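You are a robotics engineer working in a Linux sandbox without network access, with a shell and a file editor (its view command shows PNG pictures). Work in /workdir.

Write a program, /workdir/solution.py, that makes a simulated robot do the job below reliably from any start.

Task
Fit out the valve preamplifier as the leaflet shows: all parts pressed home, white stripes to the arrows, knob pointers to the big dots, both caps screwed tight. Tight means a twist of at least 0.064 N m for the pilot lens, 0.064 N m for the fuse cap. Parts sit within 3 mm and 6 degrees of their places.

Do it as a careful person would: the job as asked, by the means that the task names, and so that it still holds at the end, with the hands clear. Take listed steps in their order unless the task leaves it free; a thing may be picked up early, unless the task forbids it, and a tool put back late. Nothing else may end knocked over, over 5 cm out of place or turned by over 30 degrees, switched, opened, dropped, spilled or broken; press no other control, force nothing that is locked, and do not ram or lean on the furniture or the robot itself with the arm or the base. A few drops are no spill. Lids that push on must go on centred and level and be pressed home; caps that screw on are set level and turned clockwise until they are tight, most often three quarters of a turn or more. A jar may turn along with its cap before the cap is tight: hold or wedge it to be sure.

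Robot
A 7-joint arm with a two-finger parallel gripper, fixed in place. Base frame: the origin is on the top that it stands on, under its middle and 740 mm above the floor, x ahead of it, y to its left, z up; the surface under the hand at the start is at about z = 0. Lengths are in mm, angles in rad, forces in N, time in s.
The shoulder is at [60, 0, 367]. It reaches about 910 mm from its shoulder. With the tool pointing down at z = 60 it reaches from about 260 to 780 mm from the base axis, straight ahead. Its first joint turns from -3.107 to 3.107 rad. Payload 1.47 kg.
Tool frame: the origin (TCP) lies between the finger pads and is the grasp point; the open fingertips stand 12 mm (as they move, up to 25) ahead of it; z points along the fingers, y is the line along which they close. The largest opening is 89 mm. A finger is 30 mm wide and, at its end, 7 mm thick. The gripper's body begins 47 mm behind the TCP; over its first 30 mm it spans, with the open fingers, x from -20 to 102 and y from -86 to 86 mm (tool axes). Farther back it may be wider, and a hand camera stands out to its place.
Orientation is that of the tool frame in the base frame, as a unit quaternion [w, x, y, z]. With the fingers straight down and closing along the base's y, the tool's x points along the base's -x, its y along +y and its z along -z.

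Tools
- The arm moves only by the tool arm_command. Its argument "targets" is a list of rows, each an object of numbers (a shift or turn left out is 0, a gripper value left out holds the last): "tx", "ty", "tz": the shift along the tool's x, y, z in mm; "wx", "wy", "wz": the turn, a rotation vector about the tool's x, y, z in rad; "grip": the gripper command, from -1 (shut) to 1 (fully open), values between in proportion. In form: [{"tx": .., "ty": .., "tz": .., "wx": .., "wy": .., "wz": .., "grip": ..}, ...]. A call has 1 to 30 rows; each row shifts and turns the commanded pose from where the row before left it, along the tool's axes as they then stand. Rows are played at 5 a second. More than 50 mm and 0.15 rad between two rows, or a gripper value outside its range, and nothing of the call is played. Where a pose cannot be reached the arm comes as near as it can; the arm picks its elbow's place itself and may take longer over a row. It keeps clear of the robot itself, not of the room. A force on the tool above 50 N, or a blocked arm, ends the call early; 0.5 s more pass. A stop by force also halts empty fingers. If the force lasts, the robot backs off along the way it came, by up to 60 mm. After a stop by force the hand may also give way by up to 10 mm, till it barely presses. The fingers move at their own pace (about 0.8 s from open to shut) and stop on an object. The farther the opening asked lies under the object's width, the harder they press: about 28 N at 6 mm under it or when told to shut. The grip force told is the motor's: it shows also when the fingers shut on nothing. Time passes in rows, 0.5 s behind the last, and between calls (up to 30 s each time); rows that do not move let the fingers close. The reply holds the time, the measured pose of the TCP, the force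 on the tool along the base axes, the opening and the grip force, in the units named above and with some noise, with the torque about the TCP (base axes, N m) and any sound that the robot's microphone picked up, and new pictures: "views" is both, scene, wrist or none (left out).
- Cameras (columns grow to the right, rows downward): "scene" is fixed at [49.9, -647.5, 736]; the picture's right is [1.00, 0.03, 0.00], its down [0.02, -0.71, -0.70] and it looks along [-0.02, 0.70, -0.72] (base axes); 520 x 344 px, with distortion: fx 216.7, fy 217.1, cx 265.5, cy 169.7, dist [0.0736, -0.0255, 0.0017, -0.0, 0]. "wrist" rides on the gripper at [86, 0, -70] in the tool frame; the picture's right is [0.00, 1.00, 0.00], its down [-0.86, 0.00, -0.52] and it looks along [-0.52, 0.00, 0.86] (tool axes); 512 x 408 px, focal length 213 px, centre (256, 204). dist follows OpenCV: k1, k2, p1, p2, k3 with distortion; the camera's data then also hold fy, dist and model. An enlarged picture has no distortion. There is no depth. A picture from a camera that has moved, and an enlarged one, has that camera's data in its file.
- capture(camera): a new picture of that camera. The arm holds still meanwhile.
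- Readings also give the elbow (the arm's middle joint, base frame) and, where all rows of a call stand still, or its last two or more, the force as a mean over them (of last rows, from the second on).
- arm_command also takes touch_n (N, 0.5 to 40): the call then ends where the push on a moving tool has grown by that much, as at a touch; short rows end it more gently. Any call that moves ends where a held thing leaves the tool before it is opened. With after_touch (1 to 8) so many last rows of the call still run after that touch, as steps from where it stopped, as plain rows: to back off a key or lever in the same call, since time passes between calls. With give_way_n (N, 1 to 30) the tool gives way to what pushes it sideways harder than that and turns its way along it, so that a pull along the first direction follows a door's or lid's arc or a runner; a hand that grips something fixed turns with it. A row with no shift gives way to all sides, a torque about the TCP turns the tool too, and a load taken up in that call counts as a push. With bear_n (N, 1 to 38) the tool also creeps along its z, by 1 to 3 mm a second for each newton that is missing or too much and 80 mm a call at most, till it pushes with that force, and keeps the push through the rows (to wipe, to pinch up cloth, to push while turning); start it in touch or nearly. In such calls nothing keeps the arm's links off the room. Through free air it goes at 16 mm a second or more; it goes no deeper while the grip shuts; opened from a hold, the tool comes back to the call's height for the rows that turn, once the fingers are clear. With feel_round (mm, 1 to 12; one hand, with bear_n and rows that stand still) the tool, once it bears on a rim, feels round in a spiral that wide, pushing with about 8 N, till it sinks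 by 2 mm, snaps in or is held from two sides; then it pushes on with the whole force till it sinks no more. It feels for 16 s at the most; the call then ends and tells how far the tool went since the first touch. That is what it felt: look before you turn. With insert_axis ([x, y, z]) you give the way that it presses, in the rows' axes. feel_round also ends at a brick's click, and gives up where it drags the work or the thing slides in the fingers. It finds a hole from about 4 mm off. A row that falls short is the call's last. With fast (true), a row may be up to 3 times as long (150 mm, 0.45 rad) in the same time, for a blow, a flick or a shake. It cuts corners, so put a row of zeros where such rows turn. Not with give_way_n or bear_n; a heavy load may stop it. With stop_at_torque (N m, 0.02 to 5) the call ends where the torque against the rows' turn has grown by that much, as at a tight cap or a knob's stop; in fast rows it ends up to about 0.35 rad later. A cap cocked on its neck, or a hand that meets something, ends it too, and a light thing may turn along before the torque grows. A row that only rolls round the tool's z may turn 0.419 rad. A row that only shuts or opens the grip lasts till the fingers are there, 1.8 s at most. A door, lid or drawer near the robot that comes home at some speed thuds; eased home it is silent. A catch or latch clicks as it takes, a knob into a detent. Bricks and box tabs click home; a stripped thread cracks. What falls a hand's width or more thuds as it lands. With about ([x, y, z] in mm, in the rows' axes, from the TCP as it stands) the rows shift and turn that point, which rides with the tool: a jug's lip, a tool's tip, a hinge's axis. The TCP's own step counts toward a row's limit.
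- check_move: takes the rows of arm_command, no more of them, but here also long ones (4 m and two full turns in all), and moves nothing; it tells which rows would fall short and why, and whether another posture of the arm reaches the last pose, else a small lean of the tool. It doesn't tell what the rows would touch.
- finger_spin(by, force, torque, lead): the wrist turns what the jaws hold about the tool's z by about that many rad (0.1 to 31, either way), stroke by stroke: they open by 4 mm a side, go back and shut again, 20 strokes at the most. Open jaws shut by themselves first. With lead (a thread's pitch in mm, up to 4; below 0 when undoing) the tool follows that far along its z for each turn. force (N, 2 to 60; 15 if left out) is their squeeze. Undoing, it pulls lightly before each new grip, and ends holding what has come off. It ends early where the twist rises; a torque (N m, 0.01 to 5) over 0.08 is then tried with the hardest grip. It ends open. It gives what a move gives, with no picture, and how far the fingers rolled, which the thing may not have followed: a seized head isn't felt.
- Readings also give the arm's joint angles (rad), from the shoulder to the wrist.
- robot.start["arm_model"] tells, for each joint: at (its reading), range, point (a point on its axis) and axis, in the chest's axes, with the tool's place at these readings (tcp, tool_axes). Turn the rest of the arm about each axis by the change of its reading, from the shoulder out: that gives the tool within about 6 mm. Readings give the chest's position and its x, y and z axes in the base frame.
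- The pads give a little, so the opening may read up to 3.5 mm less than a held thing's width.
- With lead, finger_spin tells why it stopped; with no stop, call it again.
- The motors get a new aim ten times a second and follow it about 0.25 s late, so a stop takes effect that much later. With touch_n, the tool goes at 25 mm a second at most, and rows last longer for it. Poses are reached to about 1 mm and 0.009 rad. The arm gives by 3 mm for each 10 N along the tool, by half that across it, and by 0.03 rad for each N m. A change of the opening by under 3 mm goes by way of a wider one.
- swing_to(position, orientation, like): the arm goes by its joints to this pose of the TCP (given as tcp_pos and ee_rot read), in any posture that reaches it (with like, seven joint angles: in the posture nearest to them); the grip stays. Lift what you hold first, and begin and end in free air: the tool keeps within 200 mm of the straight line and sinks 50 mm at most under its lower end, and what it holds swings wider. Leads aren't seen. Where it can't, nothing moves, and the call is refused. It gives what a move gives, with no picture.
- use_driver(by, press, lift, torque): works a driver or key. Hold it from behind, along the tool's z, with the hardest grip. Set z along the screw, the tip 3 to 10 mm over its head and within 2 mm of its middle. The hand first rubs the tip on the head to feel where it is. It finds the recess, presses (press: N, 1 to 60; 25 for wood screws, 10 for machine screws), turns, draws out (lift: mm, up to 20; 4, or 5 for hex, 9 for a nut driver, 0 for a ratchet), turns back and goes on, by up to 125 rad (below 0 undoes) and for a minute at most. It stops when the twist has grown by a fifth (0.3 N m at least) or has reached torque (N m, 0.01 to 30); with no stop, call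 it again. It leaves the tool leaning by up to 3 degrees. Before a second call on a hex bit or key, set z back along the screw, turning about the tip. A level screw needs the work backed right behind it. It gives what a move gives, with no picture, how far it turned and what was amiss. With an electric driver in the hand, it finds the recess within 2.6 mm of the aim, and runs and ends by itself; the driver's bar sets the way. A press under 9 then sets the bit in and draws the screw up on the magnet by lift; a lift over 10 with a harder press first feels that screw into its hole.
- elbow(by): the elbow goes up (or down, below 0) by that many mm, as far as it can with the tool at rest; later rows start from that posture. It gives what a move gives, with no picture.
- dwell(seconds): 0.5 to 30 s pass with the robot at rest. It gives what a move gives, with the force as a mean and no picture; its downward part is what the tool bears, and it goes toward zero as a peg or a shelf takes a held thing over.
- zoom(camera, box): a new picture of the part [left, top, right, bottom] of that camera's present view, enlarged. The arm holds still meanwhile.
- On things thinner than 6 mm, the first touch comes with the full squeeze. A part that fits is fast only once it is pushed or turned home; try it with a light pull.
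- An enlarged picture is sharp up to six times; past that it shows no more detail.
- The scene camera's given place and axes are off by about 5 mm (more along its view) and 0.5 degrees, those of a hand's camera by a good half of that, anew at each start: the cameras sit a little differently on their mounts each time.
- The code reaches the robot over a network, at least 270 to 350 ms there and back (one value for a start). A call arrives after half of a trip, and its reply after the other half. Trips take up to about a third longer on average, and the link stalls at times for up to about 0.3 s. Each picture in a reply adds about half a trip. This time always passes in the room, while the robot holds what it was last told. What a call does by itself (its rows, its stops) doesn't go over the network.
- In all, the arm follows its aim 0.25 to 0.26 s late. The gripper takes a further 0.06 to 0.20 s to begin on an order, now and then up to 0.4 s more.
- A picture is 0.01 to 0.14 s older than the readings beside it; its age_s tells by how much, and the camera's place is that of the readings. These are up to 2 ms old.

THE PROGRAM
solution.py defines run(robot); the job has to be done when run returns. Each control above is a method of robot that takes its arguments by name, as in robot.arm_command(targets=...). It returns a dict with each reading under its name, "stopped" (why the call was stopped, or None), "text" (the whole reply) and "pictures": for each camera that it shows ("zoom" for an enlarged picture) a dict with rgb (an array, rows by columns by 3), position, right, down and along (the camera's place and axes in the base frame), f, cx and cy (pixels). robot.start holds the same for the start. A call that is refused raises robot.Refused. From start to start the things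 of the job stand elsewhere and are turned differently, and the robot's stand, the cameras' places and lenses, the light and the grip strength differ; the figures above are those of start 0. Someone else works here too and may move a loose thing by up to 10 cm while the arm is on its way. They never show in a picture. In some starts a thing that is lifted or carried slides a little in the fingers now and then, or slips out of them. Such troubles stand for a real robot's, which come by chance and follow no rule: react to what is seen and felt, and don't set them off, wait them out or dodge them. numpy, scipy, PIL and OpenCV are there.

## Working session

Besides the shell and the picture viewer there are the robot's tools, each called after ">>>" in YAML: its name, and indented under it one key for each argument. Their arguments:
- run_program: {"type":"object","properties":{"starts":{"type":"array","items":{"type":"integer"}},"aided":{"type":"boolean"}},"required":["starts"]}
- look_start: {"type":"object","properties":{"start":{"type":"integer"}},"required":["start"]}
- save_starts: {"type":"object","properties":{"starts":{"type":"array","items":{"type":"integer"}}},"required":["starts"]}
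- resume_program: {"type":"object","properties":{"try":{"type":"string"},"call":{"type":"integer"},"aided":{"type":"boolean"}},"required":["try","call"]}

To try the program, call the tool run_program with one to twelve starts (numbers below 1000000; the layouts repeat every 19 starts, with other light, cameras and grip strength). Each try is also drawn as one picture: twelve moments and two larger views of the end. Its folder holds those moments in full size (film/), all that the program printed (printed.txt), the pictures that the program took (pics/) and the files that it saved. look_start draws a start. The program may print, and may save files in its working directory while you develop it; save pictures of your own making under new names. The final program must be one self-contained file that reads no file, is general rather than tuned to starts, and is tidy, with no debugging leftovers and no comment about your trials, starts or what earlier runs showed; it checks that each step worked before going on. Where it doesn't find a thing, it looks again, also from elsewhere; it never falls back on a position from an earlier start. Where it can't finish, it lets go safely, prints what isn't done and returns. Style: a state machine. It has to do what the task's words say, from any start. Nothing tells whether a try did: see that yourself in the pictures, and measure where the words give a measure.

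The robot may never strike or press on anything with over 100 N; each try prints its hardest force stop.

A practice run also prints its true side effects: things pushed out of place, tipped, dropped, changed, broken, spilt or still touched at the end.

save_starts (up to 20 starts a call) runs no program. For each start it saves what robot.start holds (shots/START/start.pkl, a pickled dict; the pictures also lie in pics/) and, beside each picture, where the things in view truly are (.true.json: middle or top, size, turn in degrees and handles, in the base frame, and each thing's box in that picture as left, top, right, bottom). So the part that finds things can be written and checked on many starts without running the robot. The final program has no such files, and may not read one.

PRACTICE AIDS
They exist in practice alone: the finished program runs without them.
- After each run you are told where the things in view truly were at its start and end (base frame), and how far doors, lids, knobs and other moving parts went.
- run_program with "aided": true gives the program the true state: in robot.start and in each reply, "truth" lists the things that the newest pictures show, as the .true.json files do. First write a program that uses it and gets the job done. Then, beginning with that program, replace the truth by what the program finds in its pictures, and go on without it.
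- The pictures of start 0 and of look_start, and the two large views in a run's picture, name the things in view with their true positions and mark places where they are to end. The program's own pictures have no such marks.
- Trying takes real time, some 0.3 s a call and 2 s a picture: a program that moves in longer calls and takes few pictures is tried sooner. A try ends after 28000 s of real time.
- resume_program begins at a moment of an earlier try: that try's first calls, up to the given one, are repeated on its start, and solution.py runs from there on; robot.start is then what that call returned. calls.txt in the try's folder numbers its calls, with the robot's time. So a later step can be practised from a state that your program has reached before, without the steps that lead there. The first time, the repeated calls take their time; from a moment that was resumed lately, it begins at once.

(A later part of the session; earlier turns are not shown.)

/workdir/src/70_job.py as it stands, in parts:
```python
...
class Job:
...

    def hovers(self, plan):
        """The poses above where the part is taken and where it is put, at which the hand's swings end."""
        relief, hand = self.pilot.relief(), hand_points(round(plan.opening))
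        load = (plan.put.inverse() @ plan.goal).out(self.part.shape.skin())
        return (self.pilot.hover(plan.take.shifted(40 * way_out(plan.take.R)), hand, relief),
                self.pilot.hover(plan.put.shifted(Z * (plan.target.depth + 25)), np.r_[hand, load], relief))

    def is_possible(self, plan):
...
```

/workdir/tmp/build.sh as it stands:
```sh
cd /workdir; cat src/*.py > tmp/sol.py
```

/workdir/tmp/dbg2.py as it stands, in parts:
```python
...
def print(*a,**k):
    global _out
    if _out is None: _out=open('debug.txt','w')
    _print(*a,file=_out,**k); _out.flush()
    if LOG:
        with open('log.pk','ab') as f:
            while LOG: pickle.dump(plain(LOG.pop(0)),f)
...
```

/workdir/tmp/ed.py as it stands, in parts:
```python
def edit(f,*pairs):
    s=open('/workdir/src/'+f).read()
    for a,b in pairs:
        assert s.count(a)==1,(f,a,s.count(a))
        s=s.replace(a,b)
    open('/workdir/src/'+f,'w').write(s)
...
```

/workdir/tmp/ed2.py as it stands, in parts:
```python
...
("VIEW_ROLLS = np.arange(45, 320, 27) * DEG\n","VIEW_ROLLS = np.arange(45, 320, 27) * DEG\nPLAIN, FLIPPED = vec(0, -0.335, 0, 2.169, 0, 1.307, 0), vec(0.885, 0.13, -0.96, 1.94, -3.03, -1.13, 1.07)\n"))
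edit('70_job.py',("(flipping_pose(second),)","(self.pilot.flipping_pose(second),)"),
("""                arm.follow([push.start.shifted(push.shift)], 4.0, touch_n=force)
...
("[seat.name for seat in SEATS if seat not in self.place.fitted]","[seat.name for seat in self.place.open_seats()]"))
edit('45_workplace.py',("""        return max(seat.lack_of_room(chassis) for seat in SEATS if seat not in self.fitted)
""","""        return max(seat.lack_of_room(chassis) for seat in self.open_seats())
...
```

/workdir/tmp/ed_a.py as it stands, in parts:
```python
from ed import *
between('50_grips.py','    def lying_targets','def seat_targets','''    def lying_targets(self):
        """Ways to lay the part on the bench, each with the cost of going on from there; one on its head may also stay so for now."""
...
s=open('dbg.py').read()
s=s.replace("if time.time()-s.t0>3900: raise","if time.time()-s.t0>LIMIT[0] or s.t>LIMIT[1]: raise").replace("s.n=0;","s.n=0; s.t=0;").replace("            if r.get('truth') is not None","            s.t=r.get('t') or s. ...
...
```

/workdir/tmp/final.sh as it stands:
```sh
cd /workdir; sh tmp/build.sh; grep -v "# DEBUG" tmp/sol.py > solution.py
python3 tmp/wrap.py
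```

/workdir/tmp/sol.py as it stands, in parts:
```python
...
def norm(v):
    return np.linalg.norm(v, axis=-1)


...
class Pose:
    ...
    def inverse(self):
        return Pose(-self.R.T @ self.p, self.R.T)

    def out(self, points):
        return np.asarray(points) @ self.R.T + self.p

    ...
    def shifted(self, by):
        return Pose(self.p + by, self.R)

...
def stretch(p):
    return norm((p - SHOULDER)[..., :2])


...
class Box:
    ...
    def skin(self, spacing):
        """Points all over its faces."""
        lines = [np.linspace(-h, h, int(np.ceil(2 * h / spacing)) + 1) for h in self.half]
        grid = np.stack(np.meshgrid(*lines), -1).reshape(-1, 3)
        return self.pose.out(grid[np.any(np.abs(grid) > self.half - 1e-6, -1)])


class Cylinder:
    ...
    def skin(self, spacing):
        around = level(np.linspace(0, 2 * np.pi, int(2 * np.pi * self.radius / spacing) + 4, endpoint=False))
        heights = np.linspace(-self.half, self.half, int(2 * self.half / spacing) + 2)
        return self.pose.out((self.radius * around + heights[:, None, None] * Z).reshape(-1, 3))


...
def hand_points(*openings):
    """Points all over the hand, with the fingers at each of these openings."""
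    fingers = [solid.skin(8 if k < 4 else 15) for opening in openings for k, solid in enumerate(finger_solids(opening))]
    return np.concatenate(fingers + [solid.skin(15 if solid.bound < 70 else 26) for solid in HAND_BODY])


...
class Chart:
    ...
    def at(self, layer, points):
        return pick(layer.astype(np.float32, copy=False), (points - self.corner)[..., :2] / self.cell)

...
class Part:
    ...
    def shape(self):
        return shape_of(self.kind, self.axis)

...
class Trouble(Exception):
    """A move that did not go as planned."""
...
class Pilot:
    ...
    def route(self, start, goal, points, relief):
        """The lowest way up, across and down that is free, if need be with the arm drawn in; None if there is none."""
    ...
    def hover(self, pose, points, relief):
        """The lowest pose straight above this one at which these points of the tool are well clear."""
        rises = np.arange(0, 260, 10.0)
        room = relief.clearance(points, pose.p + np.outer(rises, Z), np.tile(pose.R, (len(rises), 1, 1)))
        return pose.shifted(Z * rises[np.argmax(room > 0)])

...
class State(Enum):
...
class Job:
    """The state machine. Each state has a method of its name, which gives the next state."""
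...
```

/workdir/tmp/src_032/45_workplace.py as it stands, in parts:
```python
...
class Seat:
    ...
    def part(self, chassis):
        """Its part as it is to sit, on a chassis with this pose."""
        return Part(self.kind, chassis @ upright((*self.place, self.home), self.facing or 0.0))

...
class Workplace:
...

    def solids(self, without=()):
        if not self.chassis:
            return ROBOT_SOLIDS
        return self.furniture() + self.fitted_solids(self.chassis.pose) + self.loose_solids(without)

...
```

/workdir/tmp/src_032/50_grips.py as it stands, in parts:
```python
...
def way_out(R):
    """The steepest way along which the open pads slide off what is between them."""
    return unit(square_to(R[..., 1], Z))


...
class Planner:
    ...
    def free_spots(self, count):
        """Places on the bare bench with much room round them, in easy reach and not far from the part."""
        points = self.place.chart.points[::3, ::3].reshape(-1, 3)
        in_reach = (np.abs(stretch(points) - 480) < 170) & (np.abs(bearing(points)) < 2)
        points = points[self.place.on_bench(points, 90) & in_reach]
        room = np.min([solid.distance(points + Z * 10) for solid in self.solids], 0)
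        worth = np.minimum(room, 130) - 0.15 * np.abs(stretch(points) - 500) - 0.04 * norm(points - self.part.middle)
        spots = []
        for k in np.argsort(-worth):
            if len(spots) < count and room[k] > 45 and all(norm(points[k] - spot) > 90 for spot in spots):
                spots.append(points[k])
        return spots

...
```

```bash
cd /workdir; cat src/60_pilot.py; cat src/65_eye.py
```

```text
# ---------------------------------------------------------- moving and looking

class Trouble(Exception):
    """A move that did not go as planned."""


LEANS = np.array([0 * Z] + [0.35 * level(side) for side in np.arange(6) * np.pi / 3] + [0.7 * level(side * DEG) for side in (-130, -90, -50)])
VIEW_ROLLS = np.arange(45, 320, 27) * DEG
PLAIN, FLIPPED = vec(0, -0.335, 0, 2.169, 0, 1.307, 0), vec(0.885, 0.13, -0.96, 1.94, -3.03, -1.13, 1.07)


class Pilot:
    """Takes the hand about without touching anything, and takes the pictures."""

    def __init__(self, arm, place):
        self.arm, self.place, self.lens = arm, place, Lens()
        self.load = np.zeros((0, 3))

    @property
    def opening(self):
        """The opening for looking about: wide, unless the hand holds something."""
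        return None if len(self.load) else FULL_OPENING

    def relief(self):
        return Relief(self.place.solids(), SHOULDER, 1100, 4.0, (12, 28))

    def route(self, start, goal, points, relief):
        """The lowest way up, across and down that is free, if need be with the arm drawn in; None if there is none."""
        fallback, least = None, min(joint_room(start.p, start.R).min() - 0.05, -0.1)
        for reach, height in product((np.inf, 470, 380), min(start.p[2], goal.p[2]) + vec(0, 40, 80, 130, 190, 260, 340)):
            ends = [raised(end, height) for end in (start, goal)]
            stops = ends[:1] + [raised(drawn_in(end, reach), height) for end in ends if stretch(end.p) > reach] + ends[1:]
            poses = stops[:1] + [pose for leg in zip(stops, stops[1:]) for pose in arc(*leg)]
            p, R = np.array([pose.p for pose in poses]), np.array([pose.R for pose in poses])
            between = [a.blend(b, 0.5) for a, b in zip(poses, poses[1:])]
            room = relief.clearance(points, np.r_[p, [pose.p for pose in between]], np.r_[R, [pose.R for pose in between]]).min()
            if room and joint_room(p, R).min() > least:
                if room == relief.margins[-1]:
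                    return poses + [goal]
                fallback = fallback or poses + [goal]
        return fallback

    def hover(self, pose, points, relief):
        """The lowest pose straight above this one at which these points of the tool are well clear."""
        rises = np.arange(0, 260, 10.0)
        room = relief.clearance(points, pose.p + np.outer(rises, Z), np.tile(pose.R, (len(rises), 1, 1)))
        return pose.shifted(Z * rises[np.argmax(room > 0)])

    @property
    def is_flipped(self):
        return needs_flip(self.arm.pose.p, self.arm.pose.R) and abs(self.arm.joints[4]) > 1.9

    def straighten(self, anyway=False, side=None):
        """Brings the arm back to its plain posture, high above the bench and at this bearing, if it is flipped or has begun to wind itself up."""
        arm = self.arm
        if self.is_flipped:
            self.go_through([arm.pose.shifted(Z * 80), self.flipping_pose(arm.pose)])
            self.go_through(arm.course_to(posture(PLAIN, bearing(arm.pose.p), 4.9)))
        if anyway or abs(arm.joints[2]) > 0.9 or abs(arm.joints[4]) > 1.9:
            print(" straighten", arm.reply["joint angles"], end="")  # DEBUG
            side = np.clip(bearing(arm.pose.p) if side is None else side, -1.5, 1.5)
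            joints = posture(PLAIN, side, np.clip(wrist_parts(arm.pose.p, arm.pose.R)[0], 2, 4.3))
            rest = arm.pose_at(joints)
            arm.follow(self.route(arm.pose, rest, self.points(), self.relief()) or [arm.pose.shifted(Z * (rest.p[2] - arm.pose.p[2]))])
            if arm.pose.p[2] > 300:
                arm.swing(joints)
            print(" ->", arm.reply["joint angles"])  # DEBUG

    def flip(self, near, opening):
        """Brings the wrist to the far side of the tool. The arm finds that posture only if it comes from the left."""
        for ahead in (0.4, 0.9):
            self.straighten(True, bearing(near.p) + ahead)
            self.travel(self.flipping_pose(near), opening)
            self.go_through(self.arm.course_to(posture(FLIPPED, bearing(near.p))))
            print(" flipped", self.arm.reply["joint angles"])  # DEBUG
            if abs(self.arm.joints[4]) > 1.9:
                return
        raise Trouble("the wrist did not flip")

    def flipping_pose(self, near):
        """Where the wrist is flipped on the way to a pose near the robot, and back on the way from it."""
        return self.arm.pose_at(posture(FLIPPED, bearing(near.p)))

    def points(self, opening=None):
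        """Points all over the hand and what it holds, as it is and once it has this opening."""
        return np.r_[hand_points(*{round(self.arm.width), round(opening or self.arm.width)}), self.load]

    def go_through(self, poses, opening=None):
        arm = self.arm
        distinct = [pose for pose, last in zip(poses, [arm.pose] + poses) if max(pose.gap(last)) > 1e-3]
        if not arm.follow(distinct or poses, opening=opening):
            raise Trouble(f"the arm was stopped on its way: {arm.hindrance}")

    def travel(self, goal, opening=None):
        for anyway in (False, True):
            if anyway or self.is_flipped:
                self.straighten(anyway)
            if anyway and opening:
                self.arm.grip(opening)
            poses = self.route(self.arm.pose, goal, self.points(opening), self.relief())
            if poses:
                return self.go_through(poses, opening)
        LOG.append(("noway", world_of(self.place), self.arm.pose, goal, self.points(opening), self.place.in_hand))  # DEBUG
        raise Trouble("there is no free way for the hand")

    def go_above(self, pose, opening=None):
        """Goes to where the hand hovers over this pose, with the wrist flipped if it has to be."""
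        goal = self.hover(pose, self.points(opening), self.relief())
        if not needs_flip(goal.p, goal.R):
            return self.travel(goal, opening)
        if not self.is_flipped:
            self.flip(goal, opening)
        return self.go_through([goal.shifted(Z * 80), goal], opening)

    def rise(self):
        """Takes the hand straight up till it is well clear."""
        self.arm.follow([self.hover(self.arm.pose, self.points(), self.relief())], 20.0)

    def picture(self, box):
        reply = self.arm.robot.zoom(camera="wrist", box=[int(side) for side in box])
        return Picture(reply["pictures"]["zoom"], self.lens, self.arm.width)

    def picture_of(self, point, radius):
        """An enlarged picture of a ball round this point."""
        local = (self.arm.pose @ Pose(LENS_PLACE, LENS_AXES)).into(point)
        half = np.clip(213 * radius * norm(local) / local[2] ** 2, 34, 204) * vec(512 / 408, 1)
        middle = np.clip(vec(256, 204) + 213 * local[:2] / local[2], half, vec(512, 408) - half)
        return self.picture(np.r_[middle - half, middle + half].round())

    def vantage(self, point, distance, slants, worth, screens):
        """The best free pose from which the camera sees this point; worth rates the ways from the point to the camera."""
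        start = self.arm.pose
        ways = np.array([np.sin(slant) * level(side) + np.cos(slant) * Z for slant in slants for side in np.arange(24) * np.pi / 12])
        gains = worth(ways) - 5.0 * np.array([hidden(point[None], point + distance * way, screens)[0] for way in ways])
        rolls, leans = map(np.array, zip(*product(VIEW_ROLLS, LEANS)))
        R = np.tile(wrist_axes(bearing(point), rolls, leans), (len(ways), 1, 1))
        sights, gains = np.repeat(-distance * ways, len(rolls), 0), np.repeat(gains, len(rolls))
        p, local = point - sights - R @ LENS_PLACE, np.einsum("ni,nij->nj", sights, R @ LENS_AXES)
        across, down = (local[:, :2] / np.maximum(local[:, 2:], 1)).T
        effort = norm(p - start.p) / 1500 + np.abs(wrist_parts(p, R)[0] - wrist_parts(start.p, start.R)[0]) / 8
        costs = 0.3 * strain(p, R) + effort + 0.3 * (across ** 2 + (down + 0.25) ** 2) - gains
        costs[(np.abs(across) > 0.8) | (down < -0.6) | (down > -0.1)] = np.inf
        best = np.argsort(costs)[:min(np.isfinite(costs).sum(), 500)]
        relief, points = self.relief(), self.points(self.opening)
        free = [Pose(p[k], R[k]) for k in best[relief.clearance(points, p[best], R[best]) == relief.margins[-1]][:40]]
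        routes = filter(None, (self.route(start, pose, points, relief) for pose in unlike(free, lambda pose: [pose])))
        return next((poses[-1] for poses in islice(routes, 3) if self.arm.can_follow(self.opening or self.arm.width, poses)), None)

    def view(self, point, radius, distance, slants, worth, screens=()):
        """Goes to a good vantage and takes a picture there; None if there is none."""
        for farther in (1.0, 1.3, 1.0, 1.7):
            self.straighten(anyway=farther == 1.3)
            pose = self.vantage(point, distance * farther, slants, worth, screens)
            if pose:
                self.travel(pose, self.opening)
                return self.picture_of(point, radius)
        return None

    def sweep(self, rounds):
        """Pictures of the whole bench, from high up."""
        pictures = []
        for radius, roll, lean, sides in rounds:
            self.straighten()
            for side in sides:
                if self.arm.follow(arc(self.arm.pose, sweep_pose(radius, roll, lean, side))):
                    pictures += [self.picture(box) for box in ((0, 0, 256, 230), (256, 0, 512, 230))]
        return pictures


def raised(pose, height):
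    """The pose lifted towards this height, as far as the arm can follow."""
    p = pose.p + np.outer(np.linspace(0, max(height - pose.p[2], 0), 10), Z)
    room = joint_room(p, np.tile(pose.R, (len(p), 1, 1))).min(0)
    return Pose(p[np.cumprod(room > min(room[0], 0) - 0.04).sum() - 1], pose.R)


def drawn_in(pose, reach):
    """The pose brought to this distance from the shoulder's axis, and so far upright that the wrist keeps off the robot."""
    side, (roll, lean) = bearing(pose.p), wrist_parts(pose.p, pose.R)
    return Pose(pose.p - level(side) * (stretch(pose.p) - reach), wrist_axes(side, roll, lean * 0.5 / max(norm(lean), 0.5)))


def sweep_pose(radius, roll, lean, side):
    """A pose high above the bench; its angles are in degrees."""
    return Pose(SHOULDER * vec(1, 1, 0) + radius * level(side * DEG) + 340 * Z, wrist_axes(side * DEG, roll * DEG, -Y * lean * DEG))


def posture(joints, side, roll=np.pi):
    """These joint angles, with the arm turned to this bearing and the hand rolled."""
    return joints + vec(side, 0, 0, 0, 0, 0, np.pi - roll)


def apart_from(pictures, point, side):
    """Rates ways to the camera by how much they differ from those of these pictures, and lie to this side."""
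    def worth(ways):
        apart = [angle_between(ways, picture.camera.p - point) for picture in pictures]
        return np.min(apart + [np.full(len(ways), 1.3)], 0) + 3 * ways @ side
    return worth


# ------------------------------------------------------------ finding things out

SWEEPS = ([(420, 90, 10, np.linspace(-115, 95, 11)), (330, 270, 0, np.linspace(115, -95, 8))],
          [(420, 270, 10, np.linspace(-95, 115, 11)), (330, 90, 0, np.linspace(95, -115, 8))])
WHOLE_VIEW = (0, 0, 512, 408)
LEAST_MERIT, CLEAR_MARK, CLEAR_MARK_LYING = 0.07, 0.3, 0.5
GLASS_MERITS = {"power valve": 0.32, "rectifier": 0.4, "pre valve": 0.38, "fuse": 0.26, "bulb": 0.33}
SLIDES = np.array(list(product(range(-6, 15), range(-4, 5), np.arange(-15, 16, 3) * DEG)))


def of_the_bench(pictures):
    return [picture for picture in pictures if strangeness(picture.tints()[::8, ::8]).mean() < 0.95]


def credit(part):
    """A guess's merit against that which close pictures usually give such a part: little for glass, much for solid things."""
    return part.merit / GLASS_MERITS.get(part.kind, 0.48)


def is_real(part, share):
    """Whether enough of its edges were met; the few of a small part are often met by chance."""
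    least = 0.44 if part.shape.radius < 4 else 0.36
    return share > least and credit(part) * share > (0.2 if part.shape.has_pins else 0.25)


def with_mark(part, pictures, screens, most=np.pi):
    """The part, turned by so much at most to where these pictures show its mark, and how clearly they do."""
    angle, clearness = find_mark(part, pictures, screens) if part.shape.mark else (0.0, 1.0)
    return (part.turned(angle), clearness) if clearness > 0.2 and abs(angle) <= most else (part, 0.0)


class Eye:
    """Answers questions about the workplace from pictures."""

    def __init__(self, pilot):
        self.pilot, self.place, self.arm = pilot, pilot.place, pilot.arm
        self.close_pictures = []

    def views(self, point, count, radius, distance, slants, screens=(), earlier=(), side=0 * Z):
        """Pictures of a place from several sides."""
        pictures = list(earlier)
        for _ in range(count):
            picture = self.pilot.view(point, radius, distance, slants, apart_from(pictures, point, side), screens)
            pictures += [picture] * (picture is not None)
        return pictures

    def survey(self):
        """Finds the chassis, the furniture and the parts, and how the camera sits; tells whether the chassis is there."""
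        place, pictures = self.place, []
        for rounds in SWEEPS:
            pictures += self.pilot.sweep(rounds)
            chassis = Fixture(CHASSIS_MARKS, chassis_solids, Pose())
            chassis = chassis.spotted(pictures, Chart(SHOULDER + X * 100, 800, 5.0), np.arange(0, 360, 4) * DEG)
            if calibrate(chassis, pictures):
                break
        else:
            return False
        place.chassis, place.chassis_home = chassis, chassis.pose
        measure_bench_tint(pictures, chassis.pose)
        pictures = of_the_bench(pictures)
        place.take_stock(pictures)
        place.guesses = place.search(pictures, list(SHAPES), chassis.pose.p, 650)
        middle, close = chassis.pose.out(Z * 60), []
        for distance in (330, 200, 260, 200, 330, 220):
            close = self.views(middle, 1, 120 + distance / 4, distance, (0.35, 0.7), earlier=close)
        calibrate(chassis, close + pictures)
        print("survey", place.chassis.pose.p.round(1), "%.1f" % (heading_of(place.chassis.pose.R[:, 0]) / DEG), len(place.loose()), self.pilot.lens.error.round(3))  # DEBUG
        LOG.append(("world", world_of(place), self.pilot.lens))  # DEBUG
        return True

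    def identify(self, guess, pictures, screens):
        """The part that close pictures show at the place of a guess; None if they show none."""
        kinds = list(filter(self.place.missing, SHAPES))
        clues = [Clues(picture.reduced(guess.middle, 1.3), []) for picture in pictures]
        starts = [replace(guess, pose=guess.pose.shifted(guess.axis * slide)) for slide in ([0] if guess.stands else [-10, 0, 10])]
        found = self.place.search(pictures, kinds, guess.middle, 22, guess.fallen, 1)
        found += [polish(start, clues, (3, 3, 1.5, 0.75)) for start in starts]
        fits = [refine(part, pictures, screens) for part in sorted(found, key=credit)[:-6:-1] if credit(part) > 0.3]
        print(" identify", guess.kind, guess.middle.round(), "%.2f:" % guess.merit, [(part.kind, "%.2f" % part.merit, "%.2f" % share) for part, share in fits])  # DEBUG
        return max((fit for fit in fits if is_real(*fit)), key=lambda fit: credit(fit[0]) * fit[1], default=[None])[0]

    def study(self, guess):
        """What really is at the place of a guess, seen from close by, with its mark if that shows; None if nothing is."""
        screens, radius = self.place.screens(guess), 45 + 0.4 * guess.shape.height
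        slants = (0.6, 0.85) if guess.shape.has_pins and guess.stands else (0.45, 0.7)
        pictures = self.views(guess.middle, 2, radius, 230, slants, screens)
        part = self.identify(guess, pictures, screens) if pictures else None
        if part is None:
            LOG.append(("nothing", guess, pictures, TRUTH[0]))  # DEBUG
            return None
        for more in (0, 1, 1, 1):
            pictures = self.views(part.middle, more, radius, 230, slants, screens, pictures)
            part, clearness = with_mark(refine(part, pictures, screens)[0], pictures, screens)
            if clearness > (CLEAR_MARK if part.stands else CLEAR_MARK_LYING):
                break
        self.close_pictures = pictures
        print(" study", part.kind, part.middle.round(1), part.axis.round(2), "mark %.2f views %d" % (clearness, len(pictures)), off_truth(part))  # DEBUG
        return replace(part, marked=bool(clearness > (0 if part.stands else CLEAR_MARK_LYING)), sure=True, fallen=guess.fallen, moves=guess.moves)

    def seek(self, kind, point, radius):
        """Looks round a place for a part that has been moved or has fallen."""
        point, block = vec(point[0], point[1], 20), self.place.block_for(kind)
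        if block and block.solids[0].distance(point) < 30:
            self.find_again(block)
        pictures = self.views(point, 3, radius + 40, 330, (0.25, 0.5), self.place.furniture())
        self.add_guesses(pictures, kind, point, radius)

    def seek_everywhere(self, kind, rounds):
        self.pilot.travel(sweep_pose(*rounds[0][:3], rounds[0][3][0]), FULL_OPENING)
        self.add_guesses(of_the_bench(self.pilot.sweep(rounds)), kind, self.place.chassis.pose.p, 700)

    def add_guesses(self, pictures, kind, point, radius):
        known = [part for part in self.place.loose() if part.sure]
        found = self.place.search(pictures, [kind], point, radius, fallen=True) if pictures else []
        print(" seek", kind, point.round(), radius, [(part.middle.round().tolist(), round(float(part.merit), 2)) for part in sorted(found, key=lambda part: -part.merit)[:4]])  # DEBUG
        self.place.guesses += [replace(part, fallen=True) for part in found if part.merit > LEAST_MERIT and not any(map(part.clashes, known))]

    def still_there(self, part):
        """The part as a last picture from above it shows it; None if it is not as it was."""
        picture, screens = self.pilot.picture_of(part.middle, 25 + 0.5 * part.shape.height), self.place.screens(part)
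        alone, share = refine(part, [picture], screens)
        turned, clearness = with_mark(alone, [picture], screens)
        LOG.append(("hover", part, self.close_pictures + [picture], TRUTH[0]))  # DEBUG
        print(" still there: share %.2f moved" % share, (alone.middle - part.middle).round(1), "mark %.1f %.2f" % (turned.pose.gap(alone.pose)[1] / DEG, clearness))  # DEBUG
        twisted = part.marked and clearness > 0.45 and turned.pose.gap(alone.pose)[1] > 15 * DEG
        if share < 0.3 or norm(alone.middle - part.middle) > 3.5 or twisted:
            return None
        pictures = self.close_pictures + [picture]
        return with_mark(refine(part, pictures, screens, (1, 0.5))[0], pictures, screens, 10 * DEG)[0]

    def stayed(self, fixture, load):
        """Whether a picture from where the hand is shows a fixture at its known place."""
        picture, below = self.pilot.picture(WHOLE_VIEW), fixture.pose.into(self.arm.pose.p)
        pose, share = settle(fixture.marks, fixture.pose, [picture], (3, 1.5, 0.8), [load] + self.place.solids())
        print(" fixture %.2f" % share, (pose.out(below) - self.arm.pose.p).round(1), end="")  # DEBUG
        return share > 0.6 and norm(pose.out(below) - self.arm.pose.p) < 1.3

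    def find_again(self, fixture):
        """Measures a fixture's place anew; tells whether it was found."""
        place, middle, turns = self.place, fixture.pose.out(Z * fixture.marks[0, 2]), np.arange(-60, 61, 3) * DEG
        pictures = self.views(middle, 3, fixture.solids[0].bound + 70, 330, (0.2, 0.45))
        for widely in (False, True):
            seen = fixture.spotted(pictures, Chart(middle, 350, 4.0), turns) if widely else copy(fixture)
            screens = place.fitted_solids(seen.pose) if fixture is place.chassis else place.loose_solids()
            if seen.refit(pictures, (9, 6, 4, 3, 1.5, 0.8), screens):
                print(" found again", widely, (seen.pose.p - fixture.pose.p).round(1), "%.1f" % (seen.pose.gap(fixture.pose)[1] / DEG))  # DEBUG
                fixture.pose = seen.pose
                return True
        print(" not found again")  # DEBUG
        return False

    def hand_picture(self, part):
        tool = self.arm.pose
        picture = self.pilot.picture_of(tool.out(part.middle), 20 + 0.55 * part.shape.height)
        picture.told = tool.inverse() @ picture.told
        LOG.append(("hand", part, picture, tool, TRUTH[0]))  # DEBUG
        return picture

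    def in_hand(self, part):
        """How a part really sits between the fingers, from how it is thought to; both in the tool's frame."""
        picture, down = self.hand_picture(part), unit(-self.arm.pose.R[2] * vec(1, 0, 1))
        pivot, turns = part.pose.p + part.axis * dot(part.axis, 10 * Z - part.pose.p), turn(np.outer(SLIDES[:, 2], Y))
        feet = pivot + turns @ (part.pose.p - pivot) + SLIDES[:, :2] @ [down, np.cross(down, Y)]
        scores = agreements(part.shape, feet, turns @ part.axis, [Clues(picture.reduced(part.middle, 2.0), [])], 72)[0][:, 0]
        scores = scores * np.exp(-0.15 * norm(SLIDES / vec(14, 4, 0.1)))
        best, slack = scores.argmax(), vec(0.7, 0.1, 0.7, 0.002, 0.015, 0.002)
        pose, share = fit(part.shape.edges, part.pose, [picture], slack, (2, 1, 0.6))
        print(" in hand: %.2f/%.2f" % (scores[best], scores[norm(SLIDES / vec(1, 1, 0.05)) < 1.5].max()), SLIDES[best].round(2), "share %.2f" % share, end="")  # DEBUG
        gain = scores[best] / (scores[norm(SLIDES / vec(1, 1, 0.05)) < 1.5].max() + 0.001)
        if gain > 1.2:
            slid, its_share = fit(part.shape.edges, Pose(feet[best], turns[best] @ part.pose.R), [picture], 2 * slack, (2, 1, 0.6))
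            print(" SLID? %.2f" % its_share, end="")  # DEBUG
            pose = slid if its_share > share * max(1.55 / gain, 1.0) else pose
        seen = replace(part, pose=pose)
        turned, clearness = with_mark(seen, [picture], [], 25 * DEG) if part.shape.has_pins else (seen, 0.0)
        print(" moved", (pose.p - part.pose.p).round(1), "%.1f" % (pose.gap(part.pose)[1] / DEG), "mark %.1f %.2f" % (turned.pose.gap(pose)[1] / DEG, clearness), off_truth(replace(part, pose=self.arm.pose @ (turned if clearness > CLEAR_MARK else seen).pose)))  # DEBUG
        return turned if clearness > CLEAR_MARK else seen

    def inspect(self, seat):
        """The part in a seat, seen from more sides if the first picture leaves doubt; None if it does not show."""
        part = self.place.fitted_part(seat)
        radius, screens = 25 + 0.5 * part.shape.height, self.place.screens(part)
        slants, side = ((0.6, 0.85), part.pose.R[:, 0]) if part.shape.has_pins else ((0.35, 0.6), 0 * Z)
        pictures = [self.pilot.picture_of(part.middle, radius)]
        for more, reaches in ((0, (2, 1)), (1, (2, 1)), (1, (8, 5, 3, 1.5, 0.8))):
            pictures = self.views(part.middle, more, radius, 230, slants, screens, pictures, side)
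            pose, share = fit(part.shape.edges, part.pose, pictures, vec(0.7, 0.7, 6, 0.002, 0.002, 0), reaches, screens)
            seen, clearness = with_mark(replace(part, pose=pose), pictures, screens)
            shift, twist = part.pose.gap(seen.pose)
            print(" seated: share %.2f" % share, (pose.p - part.pose.p).round(1), "mark %.1f %.2f" % (twist / DEG, clearness), off_truth(part))  # DEBUG
            if share > 0.45 and clearness > CLEAR_MARK and shift < (4.5 if seat.screwed else 2) and twist < 3 * DEG:
                break
        LOG.append(("seated", part, pictures, TRUTH[0]))  # DEBUG
        return replace(seen, marked=bool(clearness > CLEAR_MARK)) if share > 0.35 else None
```

```bash
cd /workdir; ls -t tmp/*.py | head -8; cat $(ls -t tmp/t9*.py | head -1); cat tmp/dbg.py; cat tmp/dbg2.py | head -40; grep -n "class Chart" -A40 src/20_vision.py src/25_fixtures.py | head -70
```

```text
tmp/sol.py
tmp/t98.py
tmp/t97.py
tmp/t95.py
tmp/t96.py
tmp/dbg2.py
tmp/t94.py
tmp/wrap.py
from t95 import *
ims=[]
for s in range(19,38):
    W=cached(s); c=W.chart
    im=np.dstack([np.clip(W.bare,0,1)*200+40*W.bench]*3).astype(np.uint8); im[...,0]=np.where(W.bench,np.maximum(im[...,0],160),im[...,0])
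    px=lambda p:tuple(((p-c.corner)[:2]/c.cell).astype(int).tolist())
    for so in W.solids():
        if so.bound<900: cv2.polylines(im,[cv2.convexHull(np.array([px(q) for q in so.skin(20)]))],True,(0,160,0),1)
    for p in W.loose():
        for q in Planner(W,p).free_spots(2): cv2.circle(im,px(q),2,(0,0,255),-1)
    im=cv2.resize(im[::-1][20:-20,20:-20],(256,256),interpolation=cv2.INTER_AREA); label(im,str(s%19)); ims.append(im)
sheet(ims,5)


import pickle,time,traceback
LIMIT=[5400,3200]; LOG=[]; TRUTH=[None]
np.set_printoptions(suppress=True,legacy='1.25')
def plain(o):
    if isinstance(o,dict): return {k:plain(v) for k,v in o.items()}
    if isinstance(o,(list,tuple)): return [plain(v) for v in o]
    if isinstance(o,(Pose,Part,Picture,Lens)): return dict(plain(o.__dict__),cls=type(o).__name__)
    return o
def world_of(w):
    return dict(chassis=w.chassis.pose,rack=w.rack and w.rack.pose,stand=w.stand and w.stand.pose,leaflet=w.leaflet,guesses=list(w.guesses),bare=w.bare,bench=w.bench,fitted=[SEATS.index(s) for s in w.fitted])
def off_truth(part):
    T=[t for t in TRUTH[0] or [] if 'centre' in t and abs(max(t['size'])-max(part.shape.height,2*part.shape.radius))<2.6]
    if not T: return ''
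    t=min(T,key=lambda t:norm(t['centre']-part.middle)); yaw=heading_of(part.pose.R[:,0])/DEG+(-90 if 'knob' in part.kind else 90)
    return 'TRUE%s tilt %d/%d'%((t['centre']-part.middle).round(1),t.get('tilt',-1),round(angle_between(part.axis,Z)/DEG))+(' yaw %.1f'%((t['yaw']-yaw+180)%360-180) if part.shape.mark and part.stands else '')
_out=None; _print=print
def print(*a,**k):
    global _out
    if _out is None: _out=open('debug.txt','w')
    _print(*a,file=_out,**k); _out.flush()
    if LOG:
        with open('log.pk','ab') as f:
            while LOG: pickle.dump(plain(LOG.pop(0)),f)
class Watched:
    def __init__(s,robot): s.robot=robot; s.start=robot.start; s.Refused=robot.Refused; s.t0=time.time(); s.n=0; s.t=0; s.text=open('texts.txt','w')
    def __getattr__(s,name):
        def f(**k):
            s.n+=1
            if time.time()-s.t0>LIMIT[0] or s.t>LIMIT[1]: raise RuntimeError('watchdog')
            r=getattr(s.robot,name)(**k)
            s.t=r.get('t') or s.t
            if r.get('truth') is not None: TRUTH[0]=r['truth']
            t=r['text']; extra=[l for l in t.split('\n') if not l.startswith(('t:','tcp_pos','ee_rot','ft_force','moment','width','grip_force','joint angles','elbow','chest','mean force'))]
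            s.text.write('%d %s %s %s %s %s %s | %s\n'%(s.n,name,r.get('t'),r.get('tcp_pos'),r.get('ft_force'),r.get('width'),r.get('joint angles'),' '.join(extra)[:400])); s.text.flush()
            return r
        return f
def run(robot):
    job=Job(Watched(robot))
    try: job.run()
    except Exception:
        print(traceback.format_exc()); _print(traceback.format_exc()[-300:])
    _print('fitted',len(job.place.fitted),'t',job.arm.reply['t'],'cpu %.0f'%time.process_time(),'MB',__import__('resource').getrusage(0).ru_maxrss//1024)


import pickle,time,traceback
LIMIT=[5400,760]; LOG=[]; TRUTH=[None]
np.set_printoptions(suppress=True,legacy='1.25')
def plain(o):
    if isinstance(o,dict): return {k:plain(v) for k,v in o.items()}
    if isinstance(o,(list,tuple)): return [plain(v) for v in o]
    if isinstance(o,(Pose,Part,Picture,Lens)): return dict(plain(o.__dict__),cls=type(o).__name__)
    return o
def world_of(w):
    return dict(chassis=w.chassis.pose,rack=w.rack and w.rack.pose,stand=w.stand and w.stand.pose,leaflet=w.leaflet,guesses=list(w.guesses),bare=w.bare,bench=w.bench,fitted=[SEATS.index(s) for s in w.fitted])
def off_truth(part):
    T=[t for t in TRUTH[0] or [] if 'centre' in t and abs(max(t['size'])-max(part.shape.height,2*part.shape.radius))<2.6]
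    if not T: return ''
    t=min(T,key=lambda t:norm(t['centre']-part.middle)); yaw=heading_of(part.pose.R[:,0])/DEG+(-90 if 'knob' in part.kind else 90)
    return 'TRUE%s tilt %d/%d'%((t['centre']-part.middle).round(1),t.get('tilt',-1),round(angle_between(part.axis,Z)/DEG))+(' yaw %.1f'%((t['yaw']-yaw+180)%360-180) if part.shape.mark and part.stands else '')
_out=None; _print=print
def print(*a,**k):
    global _out
    if _out is None: _out=open('debug.txt','w')
    _print(*a,file=_out,**k); _out.flush()
    if LOG:
        with open('log.pk','ab') as f:
            while LOG: pickle.dump(plain(LOG.pop(0)),f)
class Watched:
    def __init__(s,robot): s.robot=robot; s.start=robot.start; s.Refused=robot.Refused; s.t0=time.time(); s.n=0; s.t=0; s.text=open('texts.txt','w')
    def __getattr__(s,name):
        def f(**k):
            s.n+=1
            if time.time()-s.t0>LIMIT[0] or s.t>LIMIT[1]: raise RuntimeError('watchdog')
            r=getattr(s.robot,name)(**k)
            s.t=r.get('t') or s.t
            if r.get('truth') is not None: TRUTH[0]=r['truth']
            t=r['text']; extra=[l for l in t.split('\n') if not l.startswith(('t:','tcp_pos','ee_rot','ft_force','moment','width','grip_force','joint angles','elbow','chest','mean force'))]
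            s.text.write('%d %s %s %s %s %s %s | %s\n'%(s.n,name,r.get('t'),r.get('tcp_pos'),r.get('ft_force'),r.get('width'),r.get('joint angles'),' '.join(extra)[:400])); s.text.flush()
            return r
        return f
def run(robot):
    job=Job(Watched(robot))
src/25_fixtures.py:63:class Chart:
src/25_fixtures.py-64-    """A square of the bench seen from above, in cells."""
src/25_fixtures.py-65-
src/25_fixtures.py-66-    def __init__(self, middle, half, cell):
src/25_fixtures.py-67-        self.cell = cell
src/25_fixtures.py-68-        self.corner = vec(middle[0] - half, middle[1] - half, 0)
src/25_fixtures.py-69-        line = np.arange(0, 2 * half, cell)
src/25_fixtures.py-70-        self.points = self.corner + np.stack(np.meshgrid(line, line, [0]), -1)[:, :, 0]
src/25_fixtures.py-71-
src/25_fixtures.py-72-    def warp(self, picture, image, z):
src/25_fixtures.py-73-        """The image as it falls on the plane at this height."""
src/25_fixtures.py-74-        camera = picture.camera
src/25_fixtures.py-75-        mapping = picture.matrix @ np.column_stack([X * self.cell, Y * self.cell, self.corner + Z * z - camera.p])
src/25_fixtures.py-76-        return cv2.warpPerspective(image, mapping, self.points.shape[:2], flags=cv2.INTER_LINEAR | cv2.WARP_INVERSE_MAP)
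src/25_fixtures.py-77-
src/25_fixtures.py-78-    def at(self, layer, points):
src/25_fixtures.py-79-        return pick(layer.astype(np.float32, copy=False), (points - self.corner)[..., :2] / self.cell)
src/25_fixtures.py-80-
src/25_fixtures.py-81-    def mean(self, pictures, image_of, z):
src/25_fixtures.py-82-        """What the pictures show on the plane at this height; 0 where none shows it."""
src/25_fixtures.py-83-        total = count = np.float32(0.01)
src/25_fixtures.py-84-        for picture in pictures:
src/25_fixtures.py-85-            seen = self.warp(picture, picture.free(), z)
src/25_fixtures.py-86-            if seen.any():
src/25_fixtures.py-87-                total, count = total + seen * self.warp(picture, image_of(picture), z), count + seen
src/25_fixtures.py-88-        return (total - 0.01) / count + np.zeros(self.points.shape[:2], np.float32)
src/25_fixtures.py-89-
src/25_fixtures.py-90-    def edges(self, pictures, z):
src/25_fixtures.py-91-        """The edges on the plane at this height, as most of the pictures show them."""
src/25_fixtures.py-92-        total, count = np.zeros(self.points.shape[:2], complex), np.full(self.points.shape[:2], 0.7)
src/25_fixtures.py-93-        for picture in pictures:
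src/25_fixtures.py-94-            seen = self.warp(picture, picture.free(), z) > 0.99
src/25_fixtures.py-95-            if not seen.any():
src/25_fixtures.py-96-                continue
src/25_fixtures.py-97-            points, camera = self.points[seen] + Z * z, picture.camera
src/25_fixtures.py-98-            spread = max(0.9 * self.cell * np.median(picture.scale(points)), 1.0)
src/25_fixtures.py-99-            found = self.warp(picture, picture.edges(spread), z)[seen] @ np.array([1, 1j])
src/25_fixtures.py-100-            normal, local = np.exp(0.5j * np.angle(found)), camera.into(points)
src/25_fixtures.py-101-            across = np.c_[normal.real, normal.imag, -(normal.real * local[:, 0] + normal.imag * local[:, 1]) / local[:, 2]]
src/25_fixtures.py-102-            total[seen] += np.abs(found) * np.exp(2j * heading_of(across @ camera.R.T))
src/25_fixtures.py-103-            count[seen] += 1
```

```bash
cd /workdir/tmp; python3 - <<'E'
from ed import *
edit('50_grips.py',("""        worth = np.minimum(room, 130) - 0.15 * np.abs(stretch(points) - 500) - 0.04 * norm(points - self.part.middle)
""","""        worth = np.minimum(room, 130) - 0.15 * np.abs(stretch(points) - 500) - 0.04 * norm(points - self.part.middle)
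        worth -= 300 * self.place.clutter(points)
"""))
edit('45_workplace.py',("""    def solids(self, without=()):
""","""    def clutter(self, points):
        \"\"\"The share of the bench round these points that the survey did not find bare.\"\"\"
        return self.chart.at(ndimage.uniform_filter(np.float32(self.bare < 0.5), 21), points)

    def solids(self, without=()):
"""))
edit('70_job.py',("""    def hovers(self, plan):
        \"\"\"The poses above where the part is taken and where it is put, at which the hand's swings end.\"\"\"
        relief, hand = self.pilot.relief(), hand_points(round(plan.opening))
        load = (plan.put.inverse() @ plan.goal).out(self.part.shape.skin())
        return (self.pilot.hover(plan.take.shifted(40 * way_out(plan.take.R)), hand, relief),
                self.pilot.hover(plan.put.shifted(Z * (plan.target.depth + 25)), np.r_[hand, load], relief))
""","""    def hands(self, plan):
        \"\"\"Points all over the hand, without the part and with it.\"\"\"
        hand = hand_points(round(plan.opening))
        return hand, np.r_[hand, (plan.put.inverse() @ plan.goal).out(self.part.shape.skin())]

    def hovers(self, plan):
        \"\"\"The poses above where the part is taken and where it is put, at which the hand's swings end.\"\"\"
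        relief, (empty, laden) = self.pilot.relief(), self.hands(plan)
        return (self.pilot.hover(plan.take.shifted(40 * way_out(plan.take.R)), empty, relief),
                self.pilot.hover(plan.put.shifted(Z * (plan.target.depth + 25)), laden, relief))
"""),("""        relief, hand = self.pilot.relief(), hand_points(round(plan.opening))
        legs = [self.pilot.route(*ends, hand, relief) for ends in ((self.arm.pose, first), (first, second))]
""","""        relief, (empty, laden) = self.pilot.relief(), self.hands(plan)
        legs = [self.pilot.route(self.arm.pose, first, empty, relief), self.pilot.route(first, second, laden, relief)]
"""))
E
cd ..; sh tmp/build.sh; OMP_NUM_THREADS=1 python3 tmp/t98.py | tail -3
```

```text
(no output)
```

View /workdir/tmp/a.png

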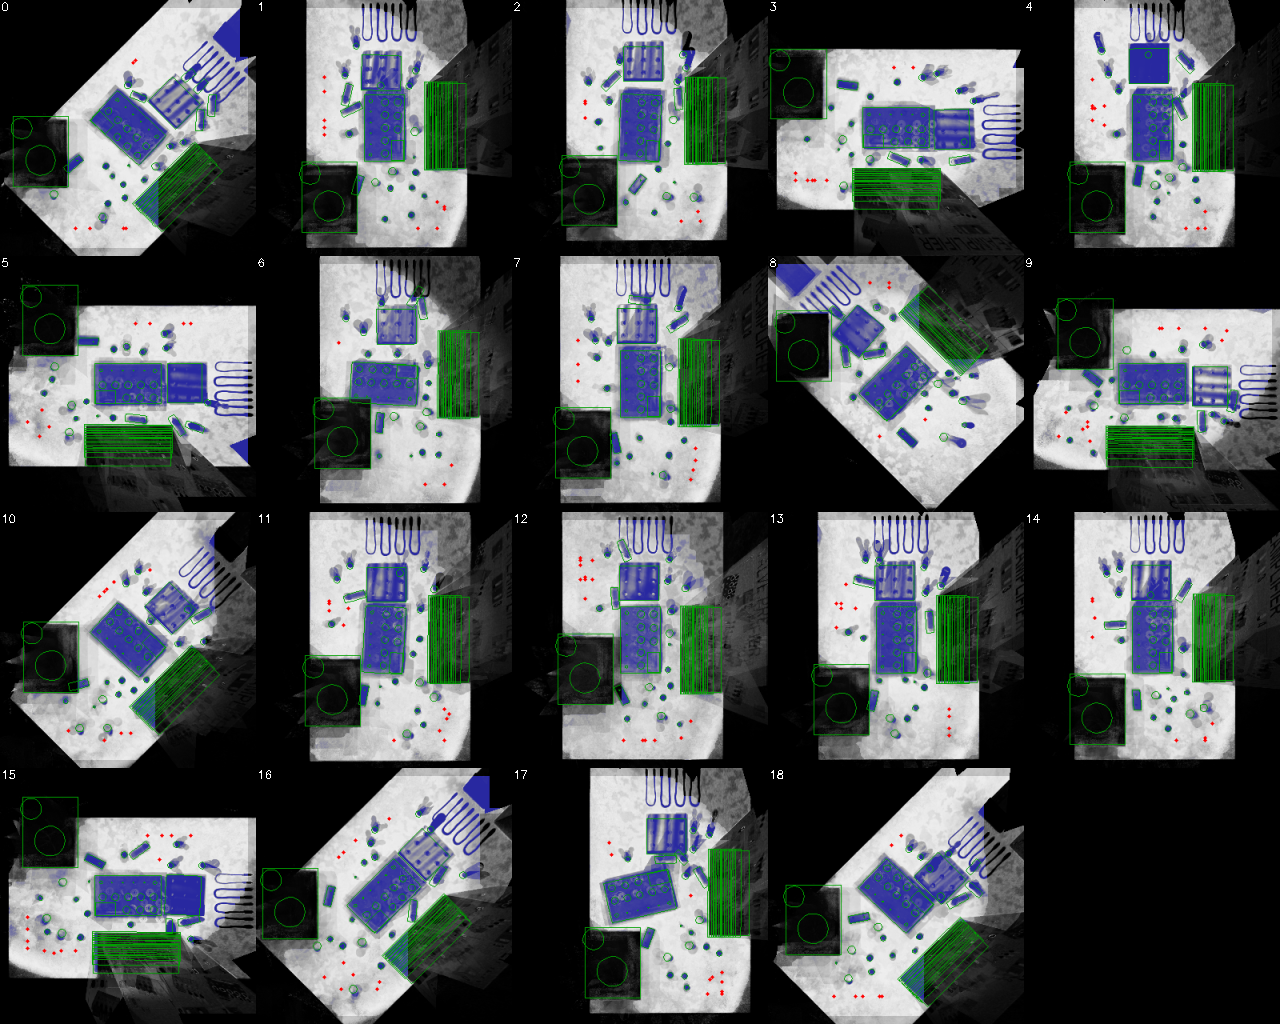

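```bash
cd /workdir; cat tmp/mk.sh; sed 's/LIMIT=\[5400,760\]/LIMIT=[2400,800]/' tmp/dbg2.py > tmp/dbg3.py; cat >> tmp/dbg3.py <<'E'
_carry=Job.on_carry; _replan=Job.on_replan; FORCED=set()
def on_carry(s):
    if s.seat.kind not in FORCED and s.held.kind==s.seat.kind:
        FORCED.add(s.seat.kind); s.force_down=True
        raise Trouble('forced')
    return _carry(s)
def on_replan(s):
    if getattr(s,'force_down',False):
        s.force_down=False; print(' SET DOWN'); return State.SET_DOWN
    return _replan(s)
Job.on_carry=on_carry; Job.on_replan=on_replan
E
sh tmp/mk.sh tmp/dbg3.py
```

```text
cd /workdir; sh tmp/build.sh; cat tmp/sol.py $1 > solution.py
```

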